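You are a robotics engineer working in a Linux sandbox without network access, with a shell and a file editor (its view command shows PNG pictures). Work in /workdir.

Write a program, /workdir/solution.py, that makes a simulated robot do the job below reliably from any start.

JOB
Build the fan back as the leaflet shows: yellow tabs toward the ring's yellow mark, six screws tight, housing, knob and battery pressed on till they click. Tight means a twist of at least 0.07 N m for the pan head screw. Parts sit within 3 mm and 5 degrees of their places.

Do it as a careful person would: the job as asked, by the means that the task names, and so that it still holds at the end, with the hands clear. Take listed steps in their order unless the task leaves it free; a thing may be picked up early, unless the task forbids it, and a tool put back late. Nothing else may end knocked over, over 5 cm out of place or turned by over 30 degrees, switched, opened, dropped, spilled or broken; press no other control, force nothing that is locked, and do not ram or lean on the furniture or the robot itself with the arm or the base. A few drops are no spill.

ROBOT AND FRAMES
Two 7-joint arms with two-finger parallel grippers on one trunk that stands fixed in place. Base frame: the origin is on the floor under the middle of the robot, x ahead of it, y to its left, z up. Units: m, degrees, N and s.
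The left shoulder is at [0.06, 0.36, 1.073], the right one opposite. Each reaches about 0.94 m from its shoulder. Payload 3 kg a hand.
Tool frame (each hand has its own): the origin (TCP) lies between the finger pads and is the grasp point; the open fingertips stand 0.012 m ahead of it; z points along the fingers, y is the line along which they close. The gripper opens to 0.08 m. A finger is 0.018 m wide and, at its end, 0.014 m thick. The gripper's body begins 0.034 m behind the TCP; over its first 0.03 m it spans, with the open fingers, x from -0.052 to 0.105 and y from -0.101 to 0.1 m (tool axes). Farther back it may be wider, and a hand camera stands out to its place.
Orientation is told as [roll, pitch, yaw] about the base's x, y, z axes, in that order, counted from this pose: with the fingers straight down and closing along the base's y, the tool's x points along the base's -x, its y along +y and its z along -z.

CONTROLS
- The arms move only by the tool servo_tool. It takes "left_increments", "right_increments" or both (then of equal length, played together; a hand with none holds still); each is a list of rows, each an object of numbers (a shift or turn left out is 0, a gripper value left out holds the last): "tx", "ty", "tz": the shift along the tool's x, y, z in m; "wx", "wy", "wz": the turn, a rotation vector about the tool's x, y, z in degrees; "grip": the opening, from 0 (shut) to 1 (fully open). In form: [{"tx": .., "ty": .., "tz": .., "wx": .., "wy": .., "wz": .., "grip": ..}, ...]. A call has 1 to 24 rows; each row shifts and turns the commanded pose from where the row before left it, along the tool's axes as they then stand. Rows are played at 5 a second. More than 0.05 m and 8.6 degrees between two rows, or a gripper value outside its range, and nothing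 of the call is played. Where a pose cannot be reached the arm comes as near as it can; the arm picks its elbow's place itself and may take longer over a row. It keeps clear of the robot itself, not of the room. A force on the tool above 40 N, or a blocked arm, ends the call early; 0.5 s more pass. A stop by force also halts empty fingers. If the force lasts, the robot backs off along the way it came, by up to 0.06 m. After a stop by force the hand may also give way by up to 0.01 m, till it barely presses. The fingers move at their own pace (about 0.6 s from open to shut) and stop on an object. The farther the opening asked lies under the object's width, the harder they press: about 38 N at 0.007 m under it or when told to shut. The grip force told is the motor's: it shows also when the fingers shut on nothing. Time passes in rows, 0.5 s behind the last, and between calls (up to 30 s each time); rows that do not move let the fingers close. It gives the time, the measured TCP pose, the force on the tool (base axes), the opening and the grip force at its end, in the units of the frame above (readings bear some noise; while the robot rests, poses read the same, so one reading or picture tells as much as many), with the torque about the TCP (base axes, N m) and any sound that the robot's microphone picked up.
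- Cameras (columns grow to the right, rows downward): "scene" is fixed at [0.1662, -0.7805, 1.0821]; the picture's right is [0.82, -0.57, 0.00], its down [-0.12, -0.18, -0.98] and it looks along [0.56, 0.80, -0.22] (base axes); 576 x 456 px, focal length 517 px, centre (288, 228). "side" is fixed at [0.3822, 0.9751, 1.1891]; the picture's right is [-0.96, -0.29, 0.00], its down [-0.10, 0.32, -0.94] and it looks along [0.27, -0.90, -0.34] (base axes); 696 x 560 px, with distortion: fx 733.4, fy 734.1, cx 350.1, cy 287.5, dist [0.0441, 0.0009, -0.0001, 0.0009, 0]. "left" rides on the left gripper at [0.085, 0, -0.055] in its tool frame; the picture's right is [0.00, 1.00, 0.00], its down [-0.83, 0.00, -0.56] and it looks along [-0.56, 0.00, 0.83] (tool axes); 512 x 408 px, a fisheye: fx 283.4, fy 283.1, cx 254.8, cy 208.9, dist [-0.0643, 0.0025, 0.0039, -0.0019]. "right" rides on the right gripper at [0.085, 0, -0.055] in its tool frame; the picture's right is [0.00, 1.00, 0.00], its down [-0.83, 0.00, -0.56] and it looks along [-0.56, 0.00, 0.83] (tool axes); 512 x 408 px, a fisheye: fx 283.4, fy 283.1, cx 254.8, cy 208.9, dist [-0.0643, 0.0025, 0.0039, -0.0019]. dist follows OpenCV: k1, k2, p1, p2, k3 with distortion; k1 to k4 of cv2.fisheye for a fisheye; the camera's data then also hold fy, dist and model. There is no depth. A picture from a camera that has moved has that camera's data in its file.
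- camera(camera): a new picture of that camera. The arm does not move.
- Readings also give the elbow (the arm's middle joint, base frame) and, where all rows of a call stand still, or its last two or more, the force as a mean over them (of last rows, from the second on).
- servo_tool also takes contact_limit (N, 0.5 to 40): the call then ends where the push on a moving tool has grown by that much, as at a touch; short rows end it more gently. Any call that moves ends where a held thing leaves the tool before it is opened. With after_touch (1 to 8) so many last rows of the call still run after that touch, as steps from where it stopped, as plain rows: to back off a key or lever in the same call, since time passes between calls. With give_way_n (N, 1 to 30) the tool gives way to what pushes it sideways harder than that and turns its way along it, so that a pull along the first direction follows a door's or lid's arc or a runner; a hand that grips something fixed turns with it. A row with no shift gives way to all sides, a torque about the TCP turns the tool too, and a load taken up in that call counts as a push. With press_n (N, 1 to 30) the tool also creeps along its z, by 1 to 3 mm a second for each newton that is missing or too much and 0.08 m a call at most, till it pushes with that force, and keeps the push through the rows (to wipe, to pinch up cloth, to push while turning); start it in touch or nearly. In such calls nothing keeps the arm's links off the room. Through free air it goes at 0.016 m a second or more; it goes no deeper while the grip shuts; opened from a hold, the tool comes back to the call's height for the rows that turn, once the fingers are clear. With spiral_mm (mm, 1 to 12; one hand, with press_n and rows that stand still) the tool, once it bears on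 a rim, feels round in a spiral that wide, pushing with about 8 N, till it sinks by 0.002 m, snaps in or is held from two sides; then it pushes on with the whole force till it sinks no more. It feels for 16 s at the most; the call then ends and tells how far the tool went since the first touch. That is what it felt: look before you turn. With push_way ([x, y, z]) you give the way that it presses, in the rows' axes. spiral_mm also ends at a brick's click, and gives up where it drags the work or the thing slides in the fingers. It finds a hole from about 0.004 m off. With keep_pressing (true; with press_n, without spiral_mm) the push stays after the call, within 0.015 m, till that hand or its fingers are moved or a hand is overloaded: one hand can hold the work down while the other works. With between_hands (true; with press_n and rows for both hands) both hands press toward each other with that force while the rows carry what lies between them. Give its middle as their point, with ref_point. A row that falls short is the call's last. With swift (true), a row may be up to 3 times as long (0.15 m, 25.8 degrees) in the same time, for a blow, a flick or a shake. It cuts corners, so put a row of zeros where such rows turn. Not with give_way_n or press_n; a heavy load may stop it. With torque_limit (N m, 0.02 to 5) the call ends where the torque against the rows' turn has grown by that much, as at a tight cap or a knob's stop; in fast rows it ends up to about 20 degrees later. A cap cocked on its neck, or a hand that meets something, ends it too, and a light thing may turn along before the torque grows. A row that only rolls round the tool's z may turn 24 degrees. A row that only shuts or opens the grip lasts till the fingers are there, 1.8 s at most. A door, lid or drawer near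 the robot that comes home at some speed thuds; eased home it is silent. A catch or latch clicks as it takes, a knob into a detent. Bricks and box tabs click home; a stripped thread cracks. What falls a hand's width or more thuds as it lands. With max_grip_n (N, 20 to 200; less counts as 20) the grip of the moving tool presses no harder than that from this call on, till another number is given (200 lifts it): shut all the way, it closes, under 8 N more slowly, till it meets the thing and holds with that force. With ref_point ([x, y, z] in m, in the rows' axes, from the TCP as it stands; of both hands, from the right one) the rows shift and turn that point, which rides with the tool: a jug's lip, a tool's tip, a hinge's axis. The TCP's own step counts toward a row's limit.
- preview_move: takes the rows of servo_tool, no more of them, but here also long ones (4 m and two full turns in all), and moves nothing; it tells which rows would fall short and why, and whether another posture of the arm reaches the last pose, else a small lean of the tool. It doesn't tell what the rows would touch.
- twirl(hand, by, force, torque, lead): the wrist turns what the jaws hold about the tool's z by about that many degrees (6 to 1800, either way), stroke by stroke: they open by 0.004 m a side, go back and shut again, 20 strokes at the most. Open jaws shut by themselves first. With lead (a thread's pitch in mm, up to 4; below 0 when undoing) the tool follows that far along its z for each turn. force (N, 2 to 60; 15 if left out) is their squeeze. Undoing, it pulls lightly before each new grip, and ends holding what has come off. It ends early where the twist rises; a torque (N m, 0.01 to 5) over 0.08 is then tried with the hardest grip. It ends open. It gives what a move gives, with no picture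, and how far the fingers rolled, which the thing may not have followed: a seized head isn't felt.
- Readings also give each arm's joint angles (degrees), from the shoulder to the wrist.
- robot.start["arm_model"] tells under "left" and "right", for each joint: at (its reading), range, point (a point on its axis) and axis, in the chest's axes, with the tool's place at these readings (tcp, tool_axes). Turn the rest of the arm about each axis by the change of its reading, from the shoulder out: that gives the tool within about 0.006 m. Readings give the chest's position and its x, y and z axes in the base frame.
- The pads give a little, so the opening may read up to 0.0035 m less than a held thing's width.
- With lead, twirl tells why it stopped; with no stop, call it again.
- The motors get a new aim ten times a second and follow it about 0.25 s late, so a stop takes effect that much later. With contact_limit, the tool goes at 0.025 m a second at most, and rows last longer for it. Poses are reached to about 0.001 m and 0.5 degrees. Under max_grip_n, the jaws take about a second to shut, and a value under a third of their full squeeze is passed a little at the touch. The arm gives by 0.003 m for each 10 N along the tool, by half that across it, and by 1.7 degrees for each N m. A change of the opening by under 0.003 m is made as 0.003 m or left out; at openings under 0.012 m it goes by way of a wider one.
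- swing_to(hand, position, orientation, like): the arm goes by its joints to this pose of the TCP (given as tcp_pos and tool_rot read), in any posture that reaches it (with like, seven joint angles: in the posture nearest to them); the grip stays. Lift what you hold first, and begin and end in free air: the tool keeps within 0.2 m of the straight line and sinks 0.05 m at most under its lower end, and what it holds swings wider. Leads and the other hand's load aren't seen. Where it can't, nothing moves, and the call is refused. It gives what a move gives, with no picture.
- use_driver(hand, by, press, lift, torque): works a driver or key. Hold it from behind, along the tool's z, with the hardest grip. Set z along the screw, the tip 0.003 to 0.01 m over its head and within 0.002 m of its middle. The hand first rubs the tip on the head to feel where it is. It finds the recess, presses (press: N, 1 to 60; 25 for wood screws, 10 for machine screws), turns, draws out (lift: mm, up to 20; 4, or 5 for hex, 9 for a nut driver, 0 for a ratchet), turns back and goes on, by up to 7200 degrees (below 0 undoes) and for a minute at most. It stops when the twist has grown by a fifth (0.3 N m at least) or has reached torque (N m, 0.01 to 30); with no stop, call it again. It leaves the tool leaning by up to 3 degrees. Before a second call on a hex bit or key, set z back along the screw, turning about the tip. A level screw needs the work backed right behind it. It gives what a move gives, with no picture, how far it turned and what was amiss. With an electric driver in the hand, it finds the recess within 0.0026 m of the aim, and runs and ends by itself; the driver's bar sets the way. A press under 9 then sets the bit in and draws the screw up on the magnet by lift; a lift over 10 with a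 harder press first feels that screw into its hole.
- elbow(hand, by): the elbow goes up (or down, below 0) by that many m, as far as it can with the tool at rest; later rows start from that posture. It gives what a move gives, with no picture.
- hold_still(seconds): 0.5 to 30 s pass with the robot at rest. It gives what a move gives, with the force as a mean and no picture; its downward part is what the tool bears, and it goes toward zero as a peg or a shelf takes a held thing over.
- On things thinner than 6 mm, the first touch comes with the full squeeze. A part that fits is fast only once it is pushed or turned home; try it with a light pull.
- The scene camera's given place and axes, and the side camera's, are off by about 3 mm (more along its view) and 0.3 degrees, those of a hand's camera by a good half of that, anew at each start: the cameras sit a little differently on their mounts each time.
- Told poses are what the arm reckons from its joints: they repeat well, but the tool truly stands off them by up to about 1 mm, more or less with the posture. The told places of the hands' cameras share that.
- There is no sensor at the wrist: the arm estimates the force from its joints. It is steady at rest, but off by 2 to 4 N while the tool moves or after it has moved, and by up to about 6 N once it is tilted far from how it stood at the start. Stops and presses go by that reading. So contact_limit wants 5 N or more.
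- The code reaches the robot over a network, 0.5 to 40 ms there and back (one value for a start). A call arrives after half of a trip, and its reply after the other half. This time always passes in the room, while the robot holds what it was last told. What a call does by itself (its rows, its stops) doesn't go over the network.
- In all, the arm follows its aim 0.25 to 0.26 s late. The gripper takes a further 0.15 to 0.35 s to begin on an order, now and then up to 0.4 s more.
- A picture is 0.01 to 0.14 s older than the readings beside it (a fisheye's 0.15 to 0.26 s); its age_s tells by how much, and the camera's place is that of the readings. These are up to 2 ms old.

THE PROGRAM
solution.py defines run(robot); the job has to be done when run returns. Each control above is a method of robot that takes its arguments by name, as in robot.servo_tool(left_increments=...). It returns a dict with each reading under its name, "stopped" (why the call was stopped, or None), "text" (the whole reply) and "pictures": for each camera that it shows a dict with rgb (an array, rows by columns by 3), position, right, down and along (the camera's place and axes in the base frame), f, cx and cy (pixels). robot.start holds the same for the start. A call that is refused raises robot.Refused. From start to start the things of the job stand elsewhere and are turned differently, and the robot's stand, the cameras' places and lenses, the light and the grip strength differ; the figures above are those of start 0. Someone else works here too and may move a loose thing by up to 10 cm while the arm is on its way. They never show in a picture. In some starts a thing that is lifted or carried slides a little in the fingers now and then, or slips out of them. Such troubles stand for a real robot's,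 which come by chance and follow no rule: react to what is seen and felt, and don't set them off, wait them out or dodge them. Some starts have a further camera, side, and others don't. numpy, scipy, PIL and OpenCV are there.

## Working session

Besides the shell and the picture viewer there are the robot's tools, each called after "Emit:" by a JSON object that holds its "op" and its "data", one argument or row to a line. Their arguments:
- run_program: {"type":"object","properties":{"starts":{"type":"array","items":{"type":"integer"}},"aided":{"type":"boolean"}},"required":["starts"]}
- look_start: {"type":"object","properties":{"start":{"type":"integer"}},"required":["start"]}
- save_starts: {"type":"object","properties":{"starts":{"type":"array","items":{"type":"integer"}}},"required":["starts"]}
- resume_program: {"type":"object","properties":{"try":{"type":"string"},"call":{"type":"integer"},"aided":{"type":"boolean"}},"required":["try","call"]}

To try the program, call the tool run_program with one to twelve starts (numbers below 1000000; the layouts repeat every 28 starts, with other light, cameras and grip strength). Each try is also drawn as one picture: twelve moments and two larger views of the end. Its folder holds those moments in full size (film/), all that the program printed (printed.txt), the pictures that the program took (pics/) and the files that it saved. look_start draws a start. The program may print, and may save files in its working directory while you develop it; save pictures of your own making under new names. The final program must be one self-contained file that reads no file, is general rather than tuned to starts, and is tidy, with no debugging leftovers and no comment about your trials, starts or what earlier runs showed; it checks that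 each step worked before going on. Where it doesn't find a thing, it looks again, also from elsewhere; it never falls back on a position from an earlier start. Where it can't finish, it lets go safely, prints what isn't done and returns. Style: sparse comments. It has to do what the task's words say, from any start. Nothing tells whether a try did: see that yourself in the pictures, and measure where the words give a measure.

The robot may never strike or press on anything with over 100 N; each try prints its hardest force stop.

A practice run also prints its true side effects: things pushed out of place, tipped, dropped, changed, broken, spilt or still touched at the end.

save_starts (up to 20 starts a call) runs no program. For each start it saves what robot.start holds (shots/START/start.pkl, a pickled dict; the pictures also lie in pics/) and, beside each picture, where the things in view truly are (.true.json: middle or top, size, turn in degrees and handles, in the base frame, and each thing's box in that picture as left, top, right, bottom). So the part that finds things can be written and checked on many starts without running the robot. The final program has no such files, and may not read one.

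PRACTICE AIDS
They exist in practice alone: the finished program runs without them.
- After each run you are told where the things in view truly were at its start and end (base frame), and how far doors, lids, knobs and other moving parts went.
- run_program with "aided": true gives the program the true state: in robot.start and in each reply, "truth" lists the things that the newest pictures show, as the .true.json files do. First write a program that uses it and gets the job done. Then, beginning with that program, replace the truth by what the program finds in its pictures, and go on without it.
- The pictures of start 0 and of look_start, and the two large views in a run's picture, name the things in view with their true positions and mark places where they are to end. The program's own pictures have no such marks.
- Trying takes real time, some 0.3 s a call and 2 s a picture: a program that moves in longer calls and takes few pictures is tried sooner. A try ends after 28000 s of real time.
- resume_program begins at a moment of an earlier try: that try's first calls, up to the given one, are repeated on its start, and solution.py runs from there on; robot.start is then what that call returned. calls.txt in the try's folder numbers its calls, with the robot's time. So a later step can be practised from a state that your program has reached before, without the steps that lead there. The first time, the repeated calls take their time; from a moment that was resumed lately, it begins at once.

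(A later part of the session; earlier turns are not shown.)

```bash
cd /workdir && cat prog/d_plan.py prog/e_work.py
```

```text
# `before` and `after` are the tool's pose in the thing's frame before and after the fingers shut.
Grasp = namedtuple('Grasp', 'before after widths opening cost')
Plan = namedtuple('Plan', 'cost hand grasp goal')


def pinch(point, yaw, pitch):
    """The tool's pose with the lowest edge of the fingers at the point, which is in mm."""
    lean = np.radians(abs(pitch))
    return pose((point + UP * (12.5 * np.cos(lean) + 9 * np.sin(lean))) / 1000, tool_axes(yaw, pitch))


def grasps(point, yaws, pitches, width, opening, cost=0.0, lean=25):
    return [Grasp(tool, tool, (width / 1000 - 0.0035, width / 1000 + 0.002), opening / 1000, cost + (pitch / lean) ** 2)
            for yaw in yaws for pitch in pitches for tool in [pinch(point, yaw, pitch)]]


def across_lying(x, yaw, pitch, aside=0):
    return inverse(lying_screw(0)) @ pinch(apply(flat((x, 0, 0), yaw), (aside, 0, 0)), yaw, pitch)


GRASPS = {
    'guard': grasps((0, 0, 60), (0, 180), (-20, -10, 0, 10, 20), 36, 60, lean=15)
    + grasps((0, 0, 60), (90, 270), (-20, -10, 0, 10, 20), 44, 66, lean=15),
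    'handle': [grasp for y in (0, -20, 20) for grasp in grasps(
        (-11, y, 31), (90, 270), (-32, -22, -12, 0, 12, 22, 32, 42), 12, 32, abs(y) / 20)],
    'housing': grasps((-8, 0, 7), (0, 180), (-30, -20, -10, 0, 10, 20, 30), 55, 74, lean=12)
    + grasps((21, 0, 25), (90, 270), (-24, -12, 0, 12, 24), 64.3, 72, 0.8, 12),
    'knob': grasps((0, 0, 3), (0,), (-30, -20, -10, 0, 10, 20, 30, 40), 23, 40, lean=12),
    'battery': grasps((0, 0, 20), (0, 180), (-30, -20, -10, 0, 10, 20, 30, 40), 50.5, 70, lean=12)
    + grasps((0, 0, 20), (90, 270), (-30, -20, -10, 0, 10, 20, 30, 40), 64.5, 80, 0.5, 12),
    'driver': grasps((0, 0, 181), (0, 180), (-30,), 42, 76, -1.4),
    'standing screw': [grasp for x in (-4, 0, 4) for grasp in grasps(
        (x, 0, 11), (0,), (-10, 0, 10) if x else (-30, -20, 0, 20, 30), 8.3, 20, abs(x) / 20, 20)],
    'lying screw': [Grasp(*[across_lying(-5.7, 180, 45)] * 2, (0.0065, 0.0095), 0.02, 0)],
    'inverted screw': [],
}
for name in ('knob', 'standing screw'):
    GRASPS[name] = [grasp._replace(before=flat((0, 0, 0), yaw) @ grasp.before)
                    for grasp in GRASPS[name] for yaw in range(0, 360, 15)]

# These only serve to lay a screw down elsewhere: a lying one turns between the pads, an inverted one is tipped over.
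ROUGH_GRASPS = {
    'lying screw': [Grasp(across_lying(5 * askew ** 2 - 2, yaw, pitch, aside), across_lying(-2, round(yaw / 180) * 180, pitch),
                          (0.003, 0.02), 0.018 + 0.012 * askew, 1.5 * askew + (pitch / 50) ** 2 + abs(aside) / 5)
                    for yaw in range(0, 360, 15) for askew in [round(abs(np.sin(np.radians(yaw))), 2)]
                    for pitch in (-24, -12, 0, 15, 30, 42) for aside in ((0, -6, 6) if abs(pitch) < 20 else (0,))],
    'inverted screw': [Grasp(inverse(inverted_screw(0)) @ pinch((0, 0, 0), yaw, pitch),
                             across_lying(-4, 180 * (then < pitch), then), (0.003, 0.02), 0.022, 0)
                       for yaw in range(0, 360, 15) for pitch, then in ((-20, 30), (0, 42), (28, -20), (42, -10))],
}


def attitude(kind, frame):
    if kind != 'screw':
        return kind
    return 'standing screw' if frame[2, 2] > 0.8 else 'inverted screw' if frame[2, 2] < -0.8 else 'lying screw'


def any_yaw(frame, step=15):
    return np.array([swivelled(frame, frame[:3, 3], UP * yaw) for yaw in range(0, 360, step)])


@lru_cache
def finger_points(opening):
    return surface_points(finger_solids(opening), 0.006)


@lru_cache
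def shape_points(kind):
    return surface_points(SHAPES[kind], 0.012)


HAND_POINTS = np.vstack([surface_points(HAND_SOLIDS[:4], 0.012), surface_points(HAND_SOLIDS[4:], 0.024)])


class Relief:
    """How high the things on the bench stand, each widened by several margins."""
    CELL, CORNER, SIZE = 0.0015, np.array([0.0, -0.85]), np.array([900, 1150])
    MARGINS = (0.0015, 0.0045, 0.009, 0.018)

    def __init__(self, things):
        heights = np.full(self.SIZE, BENCH, np.float32)
        for thing in things:
            frame = thing.pose
            for solid in thing.solids:
                corners = apply(frame, solid.points)
                cells = self.cells(corners)
                low, high = cells.min(0), cells.max(0) + 1
                x, y = (self.CORNER[i] + np.arange(low[i], high[i]) * self.CELL for i in (0, 1))
                top = np.full(high - low, corners[:, 2].max())
                for a, b, c, d in solid.planes @ inverse(frame):
                    if c > 0.1:
                        top = np.minimum(top, -(a * x[:, None] + b * y + d) / c)
                inside = cv2.fillConvexPoly(np.zeros(top.shape, np.uint8), cv2.convexHull((cells - low)[:, ::-1]), 1)
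                patch = heights[low[0]:high[0], low[1]:high[1]]
                patch[:] = np.maximum(patch, top * inside)
        self.layers = [cv2.dilate(heights, cv2.getStructuringElement(
            cv2.MORPH_ELLIPSE, (2 * round(margin / self.CELL) + 1,) * 2)) for margin in self.MARGINS]

    def cells(self, points):
        return np.clip((points[..., :2] - self.CORNER) / self.CELL + 0.5, 0, self.SIZE - 1).astype(np.int32)

    def gaps(self, points):
        """For each margin and each set of points, how high the set stays above everything."""
        x, y = np.moveaxis(self.cells(points), -1, 0)
        return np.array([(points[..., 2] - layer[x, y]).min(-1) for layer in self.layers])

    def rate(self, hand, tools, opening):
        """What it costs to bring the hand down to each of the poses; infinite where it can't be done."""
        chain, costs = hand.chain, np.full(len(tools), np.inf)
        live = np.flatnonzero((length(tools[:, :2, 3] - chain.shoulder[:2]) < 0.94) & (tools[:, 2, 2] < -0.68))
        fingers = self.gaps(apply(tools[live], finger_points(opening))) < -0.0005
        costs[live], live = (0, 1.0, 0.4, 0.1) @ fingers + np.where(fingers[0], np.inf, 0), live[~fingers[0]]
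        body = self.gaps(apply(tools[live], HAND_POINTS)) < np.array([[0.002], [0.003], [0.0045], [0.006]])
        costs[live] += (0, 1.5, 0.6, 0.25) @ body + np.where(body[0], np.inf, 0)
        live = live[~body[0]]
        if len(live):
            joints, reached = chain.solve(tools[live])
            reached &= chain.solve(shifted(tools[live], UP * 0.06))[1]
            reached &= self.gaps(chain.underside(joints))[3] > 0.01
            costs[live] += np.where(reached, chain.strain(joints), np.inf)
        return costs

    def rate_grasps(self, hand, frames, choices, placing=False):
        """Costs of taking a thing from each frame (rows), or of leaving it there, by each grasp (columns)."""
        keys = [((grasp.after if placing else grasp.before).tobytes(), release_of(grasp) if placing else grasp.opening)
                for grasp in choices]
        columns = {}
        for opening in {key[1] for key in keys}:
            group = list({key for key in keys if key[1] == opening})
            tools = np.array([frames @ np.frombuffer(key[0]).reshape(4, 4) for key in group])
            columns.update(zip(group, self.rate(hand, tools.reshape(-1, 4, 4), opening).reshape(len(group), -1)))
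        return np.array([columns[key] for key in keys]).reshape(-1, len(frames)).T

    def passable(self, chain, first, last, points):
        """Whether the arm, with those points of the tool, can swing from one posture to the other."""
        joints = np.linspace(first, last, int(np.abs(last - first).max() / 3) + 3)
        tools = chain.forward(joints)[0]
        places = tools[:, :3, 3]
        return (length(places - np.linspace(places[0], places[-1], len(places))).max() < 0.17
                and places[:, 2].min() > places[[0, -1], 2].min() - 0.04
                and self.gaps(apply(tools, points))[3].min() > 0.012 and self.gaps(chain.underside(joints))[3].min() > 0.01)

    def route(self, hand, goal, points):
        """Poses, each with its posture, that lead from above where the hand is to above the goal."""
        chain, ends = hand.chain, []
        postures = hand.reading('joint angles'), chain.solve(goal[None])[0][0]
        for tool, near in zip((hand.aim, goal), postures):
            tools = np.array([shifted(tool, UP * lift) for lift in (0, 0.02, 0.045, 0.08, 0.12, 0.17, 0.23, 0.3)])
            joints, reached = chain.solve(tools, 0, near)
            ends.append(list(zip(tools, joints))[:1 + np.argmin([*reached[1:], False])])
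        raised = np.array([(q[0], 0, 0, 100, 0, 80, q[6]) for q in (postures[0], np.mean(postures, 0), postures[1])])
        raised = list(zip(chain.forward(raised)[0], raised))
        for via in ([], raised[1:2], raised):
            for first, last in sorted(product(*ends), key=lambda pair: pair[0][0][2, 3] + pair[1][0][2, 3]):
                if all(self.passable(chain, a, b, points) for (_, a), (_, b) in pairwise([first, *via, last])):
                    return [first, *via, last]
        raise Setback(f'there is no way for the {hand.side} arm')


def release_of(grasp):
    return min(grasp.opening, grasp.widths[1] + 0.009)


PARTS = ('guard', 'housing', 'battery', 'handle', 'knob')
PARKING = {'left': pose((0.32, 0.58, 1.15), tool_axes(0)), 'right': pose((0.32, -0.58, 1.15), tool_axes(0))}

# Rounds of pictures: the hand, its camera's x and y from the middle of the search, the tool's yaw and pitch.
RING_SEARCH = [
    [('left', -0.08, 0.2, 0, 10), ('right', -0.08, -0.2, 0, 10), ('right', 0.05, -0.1, 90, 25)],
    [('right', -0.15, -0.4, 0, 15), ('right', 0.2, -0.3, 120, 25), ('left', -0.15, 0.4, 0, 15), ('left', 0.2, 0.2, -120, 25)],
]
PART_SEARCH = [
    [('left', -0.05, 0.3, 0, 20), ('left', 0.1, 0.4, -110, 20), ('right', -0.2, -0.4, 0, 15), ('right', -0.2, -0.1, 0, 15),
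     ('right', 0, -0.45, 80, 15), ('right', 0, -0.15, 90, 25), ('right', 0.15, -0.05, 180, 30),
     ('right', 0.15, -0.25, 170, 30)],
    [('right', 0.2, -0.5, 130, 25), ('right', 0.02, -0.32, 180, 30), ('right', -0.15, -0.25, 90, 30),
     ('right', -0.1, -0.52, 45, 25), ('right', -0.05, 0, 0, 30), ('left', -0.2, 0.15, 0, 25), ('left', 0.15, 0.2, -170, 30)],
]


class Workplace:
    """What is where, and how the hands get about."""

    def __init__(self, robot):
        self.link = Link(robot)
        self.hands = {side: Hand(self.link, side) for side in PARKING}
        self.hand = self.hands['right']
        self.things, self.screws = {}, []
        self.floor = self.foreign = None

    def __getitem__(self, name):
        return self.things[name]

    def all_but(self, *these):
        return [thing for thing in (*self.things.values(), *self.screws) if not any(map(thing.rides_on, these))]

    def load(self):
        return next((thing for thing in self.all_but() if thing.carrier is self.hand), None)

    def loose_screws(self):
        return [screw for screw in self.screws if screw.carrier is None]

    def loose_parts(self):
        return [self[name] for name in PARTS if self[name].carrier is None]

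    # Moving

    def use(self, hand):
        for other in self.hands.values():
            if other is not hand:
                self.park(other)
        self.hand = hand

    def park(self, hand):
        if apart(hand.aim, PARKING[hand.side]) > 0.02:
            self.hand = hand
            self.travel(PARKING[hand.side])

    def travel(self, goal):
        hand, others = self.hand, self.all_but(self.hand)
        points = [apply(inverse(hand.pose) @ thing.pose, shape_points(thing.kind))
                  for thing in self.all_but() if thing not in others]
        route = Relief(others).route(hand, goal, np.vstack([HAND_POINTS, finger_points(round(hand.width, 2)), *points]))
        note('route', route, goal)
        hand.follow(route[0][0])
        for tool, joints in route[1:]:
            hand.swing(tool, joints)
        hand.follow(goal, 0.018)

    def descend(self, tool, points=((0, 0, 0.012),)):
        """Brings the hand over the pose and then carefully down to it."""
        hand = self.hand
        if length((tool - hand.aim)[:2, 3]) < 0.006 and angle_between(tool, hand.aim) < 4:
            hand.follow(at_height(tool, hand.aim[2, 3]))
        else:
            self.travel(shifted(tool, UP * 0.035))
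        if hand.lower(tool[2, 3] + 0.012, 0.005, 12):
            raise Setback('the hand met something on its way down')
        hand.settle(points, 0.0008)
        if hand.lower(tool[2, 3], 0.003, 9):
            raise Setback('the hand met something on its way down')
        hand.settle(points)

    # Looking

    def overlook(self, centre, side, x, y, yaw, pitch):
        self.use(self.hands[side])
        tool = pose((centre[0] + x, centre[1] + y, BENCH + 0.37), tool_axes(yaw, pitch)) @ pose(-LENS[:3, 3])
        outward = (tool[:3, 3] - self.hand.chain.shoulder) * (1, 1, 0)
        tools = np.array([shifted(tool, outward * (0.55 / length(outward) - 1) * t) for t in np.linspace(0, 1, 20)])
        self.travel(tools[self.hand.chain.solve(tools, spare=8)[1].argmax()])
        self.hand.open_wide()
        return self.hand.picture()

    def look(self, point, near, height=0.14):
        """A picture of the point from that height, with the hand turned as in `near` if that gives a clear view."""
        hand, load = self.hand, self.load()
        axes = [near[:3, :3]]
        if load is None or load.kind == 'screw':
            axes += [tool_axes(yaw, pitch) for yaw in range(0, 360, 30) for pitch in (-30, -15, 0, 25)]
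        tools = np.array([pose(near[:3, 3], turned) for turned in axes])
        eyes = apply(tools, LENS[:3, 3])
        tools[:, 2, 3] += np.maximum(point[2] + height - eyes[:, 2], 0.035)
        relief = Relief(self.all_but(hand))
        sight = point + (apply(tools, LENS[:3, 3]) - point)[:, None] * np.linspace(0.06, 0.9, 30)[:, None]
        costs = np.minimum(relief.rate(hand, tools, 0.08), 30) / 2 + angle_between(tools, near) / 45
        self.travel(tools[np.argmin(costs + 8 * (relief.gaps(sight)[1] < 0))])
        if load is None:
            hand.open_wide()
        return hand.picture()

    def observe(self, thing, near):
        """Looks at a thing and corrects its pose; tells whether it is still about where it was."""
        corners = apply(thing.pose, shape_points(thing.kind))
        view = self.look(np.append(corners.mean(0)[:2], corners[:, 2].max()), near, 0.13 + radius_of(thing.solids) * 0.6)
        return self.update(thing, view)

    def update(self, thing, view):
        others = [other for other in self.all_but() if other is not thing]
        if thing.kind == 'screw':
            support = self.support_of(thing)
            if support is self['block']:
                self.update(support, view)
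            frame, score = fit_screw(view, apply(thing.pose, (0, 0, 0.012)), support,
                                     [other for other in others if other is not support])
            seen = score > 0.7
            if seen:
                thing.carrier = self['block'] if attitude('screw', frame) == 'standing screw' else None
        else:
            frame, score = fit(thing.solids, thing.pose, [view], sliding(0.005, 3 * (thing.kind != 'knob')), others)
            seen = score > 0.42
            if seen and thing.kind == 'battery' and thing.carrier is None and label_is_reversed(view, frame):
                frame = frame @ flat((0, 0, 0), 180)
        note('update', thing, view, frame, score, others)
        if seen:
            thing.put(frame, thing.carrier)
        return seen

    def support_of(self, screw):
        return min((None, self['jig'], self['block'], self['stand']),
                   key=lambda support: abs(top_of(support) + 0.004 - apply(screw.pose, (0, 0, 0.013))[2]))

    def locate(self, name, views, centre, half, floor=BENCH):
        if name not in self.things:
            frame = find(name, views, centre, half, floor, self.all_but())
            if frame is not None:
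                self.things[name] = Thing(name, frame)
        return name in self.things

    def find_ring(self):
        views = []
        for side, hand in self.hands.items():
            self.hand = hand
            hand.lift(max(BENCH + 0.33 - hand.aim[2, 3], 0))
            hand.open_wide()
            hand.lens_shift = hand.lens_shift + lens_shift(hand.picture())
            views.append(hand.picture())
        for stops in RING_SEARCH:
            views += [self.overlook((0.62, 0.05), *stop) for stop in stops]
            if self.locate('ring', views, (0.62, 0.05), (0.45, 0.5), BENCH + 0.012):
                self.things['jig'] = Thing('jig', at_height(self['ring'].pose, BENCH))
                return
        raise Setback('the ring is not to be seen')

    def survey(self):
        """Finds anew everything that lies loose, and the first time also what stands fixed."""
        self.things = {name: thing for name, thing in self.things.items() if name not in PARTS or thing.carrier}
        self.screws = [screw for screw in self.screws if screw.carrier]
        middle, views = self['jig'].place[:2], []
        left, right, whole = (middle + (0, 0.3), (0.35, 0.4)), (middle - (0, 0.3), (0.35, 0.35)), (middle, (0.35, 0.7))
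        for number, stops in enumerate(PART_SEARCH):
            views += [self.overlook(middle, *stop) for stop in stops]
            if 'stand' not in self.things and self.locate('full stand', views, *(whole if number else right)):
                frame = self.things.pop('full stand').pose
                self.things.update(stand=Thing('stand', frame), driver=Thing('driver', frame @ DRIVER_SEAT))
            missing = [name for name in ('block', *PARTS) if not self.locate(
                name, views, *(whole if number else left if name == 'guard' else right))]
            missing += ['stand'] * ('stand' not in self.things)
            if not missing:
                self.map_floor(views)
                missing = self.find_screws(views, *whole)
            if not missing:
                return
        raise Setback(f'not to be seen: {", ".join(missing)}')

    def map_floor(self, views):
        if self.floor is None:
            self.floor = plane_points(self['jig'].place, (0.45, 0.7), 0.005, BENCH)
            self.foreign = off_mat(views, self.floor, self.all_but())
            wedges = backdrop(self.floor, self.foreign, self['jig'].place[0] + 0.16)
            self.things['backdrop'] = Thing('backdrop', np.eye(4), wedges)

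    def find_screws(self, views, centre, half):
        found = []
        for support in (None, self['block'], self['jig'], self['stand']):
            others = [thing for thing in self.all_but() if thing is not support]
            region = (centre, half) if support is None else (support.place, (radius_of(support.solids),) * 2)
            if len(self.screws) + sum(score > 0.85 for _, score in found) < 6:
                found += [max((fit_screw(view, spot, support, others) for view in best_views(views, spot)),
                              key=lambda result: result[1], default=(None, 0))
                          for spot in screw_spots(views, *region, support, others)[:9]]
        found.sort(key=lambda result: -result[1])
        note('screws', found)
        for frame, score in found[:6 - len(self.screws)]:
            if score > 0.8:
                self.screws.append(Thing('screw', frame))
                self.screws[-1].put(frame, self['block'] if attitude('screw', frame) == 'standing screw' else None)
        return ['a screw'] * (len(self.screws) < 6)

    # Choosing grasps

    def plan(self, starts, goals, choices, relief):
        """For each start the cheapest way to take the thing from there to one of the goals."""
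        best = [Plan(np.inf, None, None, None)] * len(starts)
        for hand in self.hands.values() if choices else ():
            leaving = relief.rate_grasps(hand, goals, choices, placing=True)
            usable = np.flatnonzero(np.isfinite(leaving.min(0)))
            if len(usable):
                costs = relief.rate_grasps(hand, starts, [choices[k] for k in usable])
                costs += [leaving[:, k].min() + choices[k].cost + 0.6 * (hand is not self.hand) for k in usable]
                for number, k in enumerate(costs.argmin(1)):
                    if costs[number, k] < best[number].cost:
                        best[number] = Plan(costs[number, k], hand, choices[usable[k]], goals[leaving[:, usable[k]].argmin()])
        return best

    def free_places(self, thing, relief):
        """For each of some free spots on the mat, the nearest and roomiest first, the poses the thing can rest in."""
        x, y = np.moveaxis(relief.cells(self.floor), -1, 0)
        room = ndimage.distance_transform_edt(relief.layers[0][x, y] < BENCH + 0.001) * 0.005
        room[ndimage.distance_transform_edt(~self.foreign) * 0.005 < max(radius_of(thing.solids), 0.035)] = 0
        costs = length(self.floor - (thing.place + self['block'].place) / 2) - 2.5 * np.minimum(room, 0.09)
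        costs[room < radius_of(thing.solids) * 0.8 + 0.02] = np.inf
        for _ in range(30):
            if np.isfinite(costs.min()):
                spot = self.floor.reshape(-1, 3)[costs.argmin()]
                costs[length(self.floor - spot) < 0.04] = np.inf
                places = any_yaw(lying_screw(spot) if thing.kind == 'screw' else pose(spot), 30)
                places = places[relief.gaps(apply(places, shape_points(thing.kind)))[2] > -0.001]
                if len(places):
                    yield places

    def direct(self, thing, goals):
        choices = GRASPS[attitude(thing.kind, thing.pose)]
        return self.plan(thing.pose[None], goals, choices, Relief(self.all_but(thing)))[0]

    def taking(self, kind, frames, relief):
        """The grasps by which a thing can be shifted, and what each costs in each of the frames."""
        choices = (GRASPS | ROUGH_GRASPS)[attitude(kind, frames[0])]
        costs = np.min([relief.rate_grasps(hand, frames, choices) for hand in self.hands.values()], 0)
        return choices, costs + [grasp.cost for grasp in choices]

    def difficulty(self, thing, others):
        return self.taking(thing.kind, thing.pose[None], Relief(others))[1].min()

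    def detour(self, thing, goals=None, later=()):
        """A plan to lay the thing where it can be taken again, for one of the goals and with the later things there."""
        now, then = Relief(self.all_but(thing)), Relief([*self.all_but(thing), *later])
        choices, (costs,) = self.taking(thing.kind, thing.pose[None], now)
        choices = [choices[k] for k in np.argsort(costs)[:8] if costs[k] < np.inf]
        best = Plan(np.inf, None, None, None)
        for number, places in enumerate(self.free_places(thing, then) if choices else ()):
            if goals is None:
                onward = self.taking(thing.kind, places, then)[1].min(1)
            else:
                onward = [leg.cost for leg in self.plan(places, goals, GRASPS[attitude(thing.kind, places[0])], then)]
            if thing.kind == 'screw':
                onward += ndimage.uniform_filter1d(np.minimum(onward, 7), 3, mode='wrap')
            for k in np.argsort(onward)[:3]:
                if onward[k] < best.cost:
                    leg = self.plan(thing.pose[None], places[k:k + 1], choices, now)[0]
                    if leg.cost + onward[k] + number / 20 < best.cost:
                        best = leg._replace(cost=leg.cost + onward[k] + number / 20)
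            if best.cost < costs.min() + 1.5 + number / 4:
                break
        return best
```

```bash
cd /workdir && cat prog/f_job.py
```

```text
# What each part is mounted on, and its pose in that.
SEATS = {
    'guard': ('ring', pose((0, 0, 0.023))), 'handle': ('guard', pose((-0.08, 0, 0.07))),
    'housing': ('guard', pose((0.014, 0, 0.0585))), 'knob': ('housing', pose((-0.036, 0, 0.024))),
    'battery': ('housing', pose((0.021, 0, 0.024))),
}
# The mouths of the screw holes in the guard's frame.
RING_HOLES = [(x, y, 0.0065) for x, y in product((0.0919, -0.0919), repeat=2)]
HANDLE_HOLES = [(-0.07, y, 0.0723) for y in (-0.045, 0.045)]
STANDING_DEPTH, TIGHT_DEPTH = 0.008, 0.012


class Job(Workplace):
    def __init__(self, robot):
        super().__init__(robot)
        self.tight, self.mounted = set(), set()
        self.outdated = False

    def build(self):
        if 'ring' not in self.things:
            self.attempt(self.find_ring)
            self.attempt(self.survey)
        if 'guard' not in self.mounted:
            for _ in self.screws:
                self.attempt(self.stand_screw_ahead)
            self.attempt(self.clear_jig)
        self.attempt(self.mount, 'guard')
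        self.fasten(RING_HOLES)
        if 'handle' not in self.mounted:
            self.attempt(self.present, HANDLE_HOLES)
        self.attempt(self.mount, 'handle')
        self.fasten(HANDLE_HOLES)
        self.attempt(self.turn_fan, 0)
        for name in ('housing', 'knob', 'battery'):
            self.attempt(self.mount, name)

    def left_to_do(self):
        names = [name for name in SEATS if name not in self.mounted]
        return names + [f'{6 - len(self.tight)} of the screws'] * (len(self.tight) < 6)

    def attempt(self, step, *arguments):
        for number in range(6):
            try:
                if number:
                    self.recover()
                note('step', step.__name__, arguments)
                return step(*arguments)
            except Setback as setback:
                print(f'{step.__name__}: {setback}')
                self.outdated |= isinstance(setback, NoGrasp)
        raise GiveUp(f'{step.__name__} keeps failing')

    def recover(self):
        hand, load = self.hand, self.load()
        if load is not None and hand.width < hand.grasp.widths[0]:
            load.put(load.pose)
            load, self.outdated = None, True
        if load is None:
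            hand.grip(hand.width + 0.01)
        hand.lift(0.03)
        if load is not None:
            self.put_away(load)
        if self.outdated:
            self.survey()
            self.outdated = False

    # Taking and leaving things

    def next_move(self, candidates, goals):
        """One of the candidates, a plan for it, and whether that plan leads straight to a goal."""
        ranked = sorted(((thing, self.direct(thing, goals)) for thing in candidates),
                        key=lambda pair: min(pair[1].cost, 9) + apart(pair[0].pose, goals[0]))
        for thing, direct in ranked:
            if direct.cost > 5 and thing.carrier is None and thing.kind != 'driver':
                detour = self.detour(thing, goals)
                if detour.cost + 2.5 < direct.cost:
                    return thing, detour, False
            if direct.hand:
                return thing, direct, True
        for thing in candidates:
            hemmed_in = self.difficulty(thing, self.all_but(thing))
            for part in self.loose_parts():
                if self.difficulty(thing, self.all_but(thing, part)) < hemmed_in - 2:
                    room = Thing('room', pose((*thing.place[:2], BENCH)), [lathe([(0, 110), (20, 110)])])
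                    detour = self.detour(part, later=[room, Thing('guard', self.fan_pose(0))])
                    if detour.hand:
                        return part, detour, False
        return None

    def fetch(self, candidates, goals):
        """Takes one of the candidates in a grasp that suits a goal, shifting things on the mat first if need be."""
        for _ in range(8):
            move = self.next_move(candidates, goals)
            if move is None:
                raise NoGrasp(f'no grasp suits the {candidates[0].kind}')
            thing, plan, straight = move
            note('plan', thing, plan, straight)
            if self.pick_up(thing, plan):
                if straight:
                    return thing
                self.set_down(thing, plan.goal)
        raise Setback(f'the {candidates[0].kind} never came to lie well')

    def clear_jig(self):
        """Moves away what would be hard to take with the guard on the ring."""
        guard = Thing('guard', self.fan_pose(0))
        for thing in self.loose_parts()[1:] + self.loose_screws():
            others = self.all_but(thing)
            if self.difficulty(thing, [*others, guard]) > self.difficulty(thing, others) + 2.5:
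                plan = self.detour(thing, later=[guard])
                note('plan', thing, plan, False)
                if plan.hand:
                    if not self.pick_up(thing, plan):
                        raise Setback(f'the {thing.kind} has moved')
                    self.set_down(thing, plan.goal)

    def pick_up(self, thing, plan):
        """False if the last look shows that the plan no longer holds."""
        hand, grasp = plan.hand, plan.grasp
        self.use(hand)
        planned, on_floor = thing.pose @ grasp.before, thing in self.loose_screws()
        if thing.kind == 'driver':
            self.update(self['stand'], self.look(apply(thing.pose, (0, 0, 0.22)), planned, 0.06))
            thing.put(levelled(self['stand'].pose @ DRIVER_SEAT, thing.place[2]))
        else:
            self.confirm(self['guard'] if thing.carrier is self['guard'] else thing, planned)
        tool = thing.pose @ grasp.before
        if apart(tool, planned) > 0.012 or angle_between(tool, planned) > 20 or np.isinf(
                Relief(self.all_but(thing)).rate(hand, tool[None], grasp.opening)[0]):
            return False
        hand.grip(grasp.opening)
        self.descend(shifted(tool, UP * 0.002 * on_floor))
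        if on_floor:
            hand.lower(tool[2, 3] - 0.0025, 0.001, 5)
            hand.follow(at_height(hand.aim, hand.pose[2, 3] + 0.0002))
        hand.grip(0)
        note('gripped', thing, grasp)
        if not grasp.widths[0] < hand.width < grasp.widths[1]:
            raise Setback(f'the grasp on the {thing.kind} failed')
        thing.local, thing.carrier, hand.grasp = inverse(grasp.after), hand, grasp
        hand.lift(0.075 if thing.kind == 'driver' else 0.02, 0.01)
        self.check_hold()
        return True

    def confirm(self, thing, near):
        if not self.observe(thing, near):
            if thing.carrier is self['block']:
                self.screws.remove(thing)
            self.outdated = True
            raise Setback(f'the {thing.kind} is not where it should be')

    def check_hold(self):
        if self.hand.width < self.hand.grasp.widths[0]:
            raise Setback(f'the {self.load().kind} slipped out')

    def choose(self, thing, goals):
        """The index of the goal that suits the grasp on the thing best."""
        costs = Relief(self.all_but(thing)).rate(self.hand, goals @ inverse(thing.local), release_of(self.hand.grasp))
        if np.isinf(costs.min()):
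            raise Setback(f'the {thing.kind} cannot be taken to its place')
        return np.argmin(costs + angle_between(goals, thing.pose) / 400)

    def bring(self, thing, goal, gap):
        size = radius_of(thing.solids) / 2
        self.descend(shifted(goal @ inverse(thing.local), UP * gap), apply(thing.local, [(size, 0, 0), (-size, 0, 0)]))
        self.check_hold()
        note('brought', thing, goal)

    def sink(self, thing, goal, beyond=0.002, pace=0.002):
        """Lowers a held thing till it touches; tells how far it stays above the goal."""
        self.hand.lower((goal @ inverse(thing.local))[2, 3] - beyond, pace)
        note('sunk', thing, goal)
        return (thing.pose - goal)[2, 3]

    def feel_in(self, thing, goal, force, spiral):
        """Pushes a held thing down, feeling round for the way in; tells how far it stays above the goal."""
        self.hand.press(force, spiral_mm=spiral)
        note('felt', thing, goal)
        return (thing.pose - goal)[2, 3]

    def let_go(self, thing, frame, carrier=None):
        self.check_hold()
        self.hand.grip(release_of(self.hand.grasp))
        thing.put(frame, carrier)
        self.hand.lift(0.045 if thing.kind == 'driver' else 0.025, 0.012)

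    def set_down(self, thing, goal):
        self.bring(thing, goal, 0.004)
        if self.sink(thing, goal) > 0.004:
            raise Setback(f'the {thing.kind} does not reach the mat')
        self.let_go(thing, goal)

    def put_away(self, thing):
        if thing.kind == 'driver':
            return self.return_driver()
        if self['ring'].rides_on(thing):
            return self.lower_fan(180 * round(wrap(yaw_of(thing.pose) - yaw_of(self['jig'].pose)) / 180))
        relief = Relief(self.all_but(thing))
        for places in self.free_places(thing, relief):
            held = places if attitude(thing.kind, thing.local) == thing.kind else np.array(
                [pinch((*place[:2, 3] * 1000, BENCH * 1000 + 9), yaw_of(place), 20) @ thing.local for place in places])
            costs = relief.rate(self.hand, held @ inverse(thing.local), release_of(self.hand.grasp))
            if costs.min() < 4:
                self.bring(thing, held[costs.argmin()], 0.004)
                self.sink(thing, held[costs.argmin()], 0.012)
                return self.let_go(thing, places[costs.argmin()])
        raise Setback(f'there is no room for the {thing.kind}')

    # Screws

    def stand_screw(self):
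        """Stands a loose screw in the block, where it can be taken by its head."""
        block = self['block']
        holes = [np.array(hole) / 1000 for hole in BLOCK_HOLES]
        holes = [hole for hole in holes
                 if all(length((screw.local[:3, 3] - hole)[:2]) > 0.01 for screw in self.screws if screw.carrier is block)]
        seats = np.vstack([any_yaw(pose(hole - UP * 0.0035), 20) for hole in holes])
        screw = self.fetch(self.loose_screws(), block.pose @ seats)
        seat = seats[self.choose(screw, block.pose @ seats)]
        self.update(block, self.look(apply(block.pose, seat[:3, 3]), block.pose @ seat @ inverse(screw.local), 0.13))
        self.insert(screw, block, seat, 0.0035)
        self.confirm(screw, self.hand.aim)
        if screw.carrier is not block:
            raise Setback('the screw does not stand in the block')

    def stand_screw_ahead(self):
        with suppress(NoGrasp):
            if self.loose_screws():
                self.stand_screw()

    def insert(self, screw, base, seat, depth):
        goal = base.pose @ seat
        self.bring(screw, goal, depth + 0.0025)
        if self.sink(screw, goal, 0.0035 - depth, 0.001) > depth - 0.0025:
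            self.feel_in(screw, goal, 5, 4)
        if self.sink(screw, goal, 0.0015, 0.0015) > max(depth - 0.005, 0.0015):
            raise Setback('the screw did not find the hole')
        self.let_go(screw, shifted(goal, UP * (depth - STANDING_DEPTH)), base)

    def hole_seats(self, hole):
        return any_yaw(pose(hole - UP * 0.007))

    def seat_screw(self, hole, via):
        """Puts a screw into the hole. If it is far from the block, the hands pass it on in the hole `via`."""
        guard, seats = self['guard'], self.hole_seats(hole)
        if via and via not in self.seated:
            self.seat_screw(via, None)
        elif not via and not self.ready_screws():
            self.stand_screw()
        screw = self.fetch([self.seated[via]] if via else self.ready_screws(), guard.pose @ seats)
        seat = seats[self.choose(screw, guard.pose @ seats)]
        self.update(guard, self.look(apply(guard.pose, hole), guard.pose @ seat @ inverse(screw.local), 0.16))
        self.insert(screw, guard, seat, 0.007)

    def ready_screws(self):
        return [screw for screw in self.screws if screw.carrier is self['block']]

    @property
    def seated(self):
        return {hole: screw for hole in RING_HOLES + HANDLE_HOLES for screw in self.screws
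                if screw.carrier is self['guard'] and length(screw.local[:2, 3] - hole[:2]) < 0.01}

    def driver_goals(self, guard_pose, hole):
        return any_yaw(pose(apply(guard_pose, hole) + UP * 0.005))

    def within_reach(self, holes, guard_pose):
        """Those holes that can be served with the guard in that pose, each with the hole to pass its screw on in."""
        guard = self['guard']
        actual, guard.local = guard.local, inverse(guard.carrier.pose) @ guard_pose
        relief, guard.local = Relief(self.all_but(self['driver'], *self.screws)), actual
        sources = np.array([self['block'].pose @ pose((0, 0, 0.012))] + [guard_pose @ pose(hole - UP * 0.008) for hole in holes])
        seating = np.array([[plan.cost for plan in self.plan(sources, guard_pose @ self.hole_seats(hole),
                                                             GRASPS['standing screw'], relief)] for hole in holes])
        seating[:, 1:] += seating[:, 0] + 1.5
        driving = [self.plan(self['driver'].pose[None], self.driver_goals(guard_pose, hole), GRASPS['driver'], relief)[0].cost
                   for hole in holes]
        note('reach', seating, driving)
        return {hole: [None, *holes][costs.argmin()] for hole, costs, cost in zip(holes, seating, driving)
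                if costs.min() < 8 and cost < 4}

    def fasten(self, holes):
        while holes := [hole for hole in holes if hole not in self.tight]:
            near = self.within_reach(holes, self['guard'].pose)
            if not near:
                self.attempt(self.present, holes)
            for hole in sorted(near, key=lambda hole: near[hole] is None):
                self.attempt(self.seat_screw, hole, near[hole])
            for hole in near:
                self.attempt(self.tighten, hole)
            self.attempt(self.return_driver)

    def tighten(self, hole):
        driver, guard = self['driver'], self['guard']
        if driver.carrier is None:
            self.fetch([driver], self.driver_goals(guard.pose, hole))
        hand, goals = self.hand, self.driver_goals(guard.pose, hole)
        goal = goals[self.choose(driver, goals)]
        self.bring(driver, goal, 0.009)
        note('picture', 'tip', hand.picture())
        self.sink(driver, goal, 0)
        for _ in range(6):
            clicked = 'click' in hand.press(14, 8)['text']
            note('driven', driver, goal)
            if clicked:
                break
        above = driver.place[2] - apply(guard.pose, hole)[2]
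        hand.follow(swivelled(hand.aim, driver.place, UP * 4))
        hand.lift(0.015, 0.005)
        if not clicked or above > 0.0055:
            raise Setback('the screw is not tight')
        self.seated[hole].local = pose(hole - UP * TIGHT_DEPTH)
        self.tight.add(hole)
        self['ring'].put(guard.pose @ inverse(SEATS['guard'][1]), guard)

    def return_driver(self):
        driver, goal = self['driver'], self['stand'].pose @ DRIVER_SEAT
        if driver.carrier is not None:
            self.bring(driver, goal, 0.068)
            if self.sink(driver, goal, -0.05) > 0.055:
                self.feel_in(driver, goal, 6, 7)
            if self.sink(driver, goal, 0.003, 0.005) > 0.01:
                raise Setback('the driver does not go into its stand')
            self.let_go(driver, goal)

    # The fan and its parts

    def fan_pose(self, yaw):
        return self['jig'].pose @ flat((0, 0, 0.012), yaw) @ SEATS['guard'][1]

    def present(self, holes):
        """Turns the fan round in its jig if the holes are out of reach."""
        for yaw in sorted((0, 180), key=lambda yaw: angle_between(self.fan_pose(yaw), self['guard'].pose)):
            if self.tight and len(self.within_reach(holes, self.fan_pose(yaw))) == len(holes):
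                return self.turn_fan(yaw)
        raise GiveUp('a screw hole is out of reach')

    def turn_fan(self, yaw):
        guard, goal = self['guard'], self.fan_pose(yaw)
        if angle_between(goal, guard.pose) > 90:
            choices = [grasp for grasp in GRASPS['guard'] if 'handle' not in self.mounted or grasp.before[0, 0] > 0.5]
            plan = self.plan(guard.pose[None], goal[None], choices, Relief(self.all_but(guard)))[0]
            note('plan', guard, plan, True)
            if plan.hand is None or not self.pick_up(guard, plan):
                raise Setback('no grasp suits the fan')
            self.lower_fan(yaw)

    def lower_fan(self, yaw):
        guard, goal = self['guard'], self.fan_pose(yaw)
        self.bring(guard, goal, 0.022)
        self.nestle(guard, goal)
        self.let_go(guard, goal, self['jig'])
        self.observe(guard, self.hand.aim)

    def nestle(self, thing, goal):
        if self.sink(thing, goal) > 0.0015:
            self.feel_in(thing, goal, 6, 3)
            if self.sink(thing, goal) > 0.0018:
                raise Setback(f'the {thing.kind} does not sit down')

    def mount(self, name):
        if name in self.mounted:
            return
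        part, base, seat = self[name], self[SEATS[name][0]], SEATS[name][1]
        seats = any_yaw(seat) if name == 'knob' else seat[None]
        if name == 'guard':
            self.update(base, self.overlook(base.place, 'left', -0.05, 0, 0, 10))
            self['jig'].put(at_height(base.pose, BENCH))
        self.fetch([part], base.pose @ seats)
        seat = seats[self.choose(part, base.pose @ seats)]
        tool = base.pose @ seat @ inverse(part.local)
        view = self.look(tool[:3, 3], tool, 0.13)
        self.update(base, view)
        goal = base.pose @ seat
        self.bring(part, goal, 0.019 if name == 'housing' else 0.012)
        if name in ('guard', 'handle'):
            self.nestle(part, goal)
        else:
            self.snap_on(part, goal)
        self.let_go(part, goal, self['jig'] if name == 'guard' else base)
        self.observe(part, self.hand.aim)
        self.mounted.add(name)

    def snap_on(self, part, goal):
        self.sink(part, goal, 0)
        for force in (28, 30, 30):
            self.feel_in(part, goal, force, 4)
            if 'heard: snap' in self.link.reply['text']:
                return
        raise Setback(f'the {part.kind} did not click')


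def run(robot):
    job = Job(robot)
    try:
        job.build()
    except GiveUp as reason:
        print(f'Stopped, since {reason}. Not done: {", ".join(job.left_to_do())}.')
        job.outdated = False
        job.recover()
    for hand in job.hands.values():
        job.park(hand)
```

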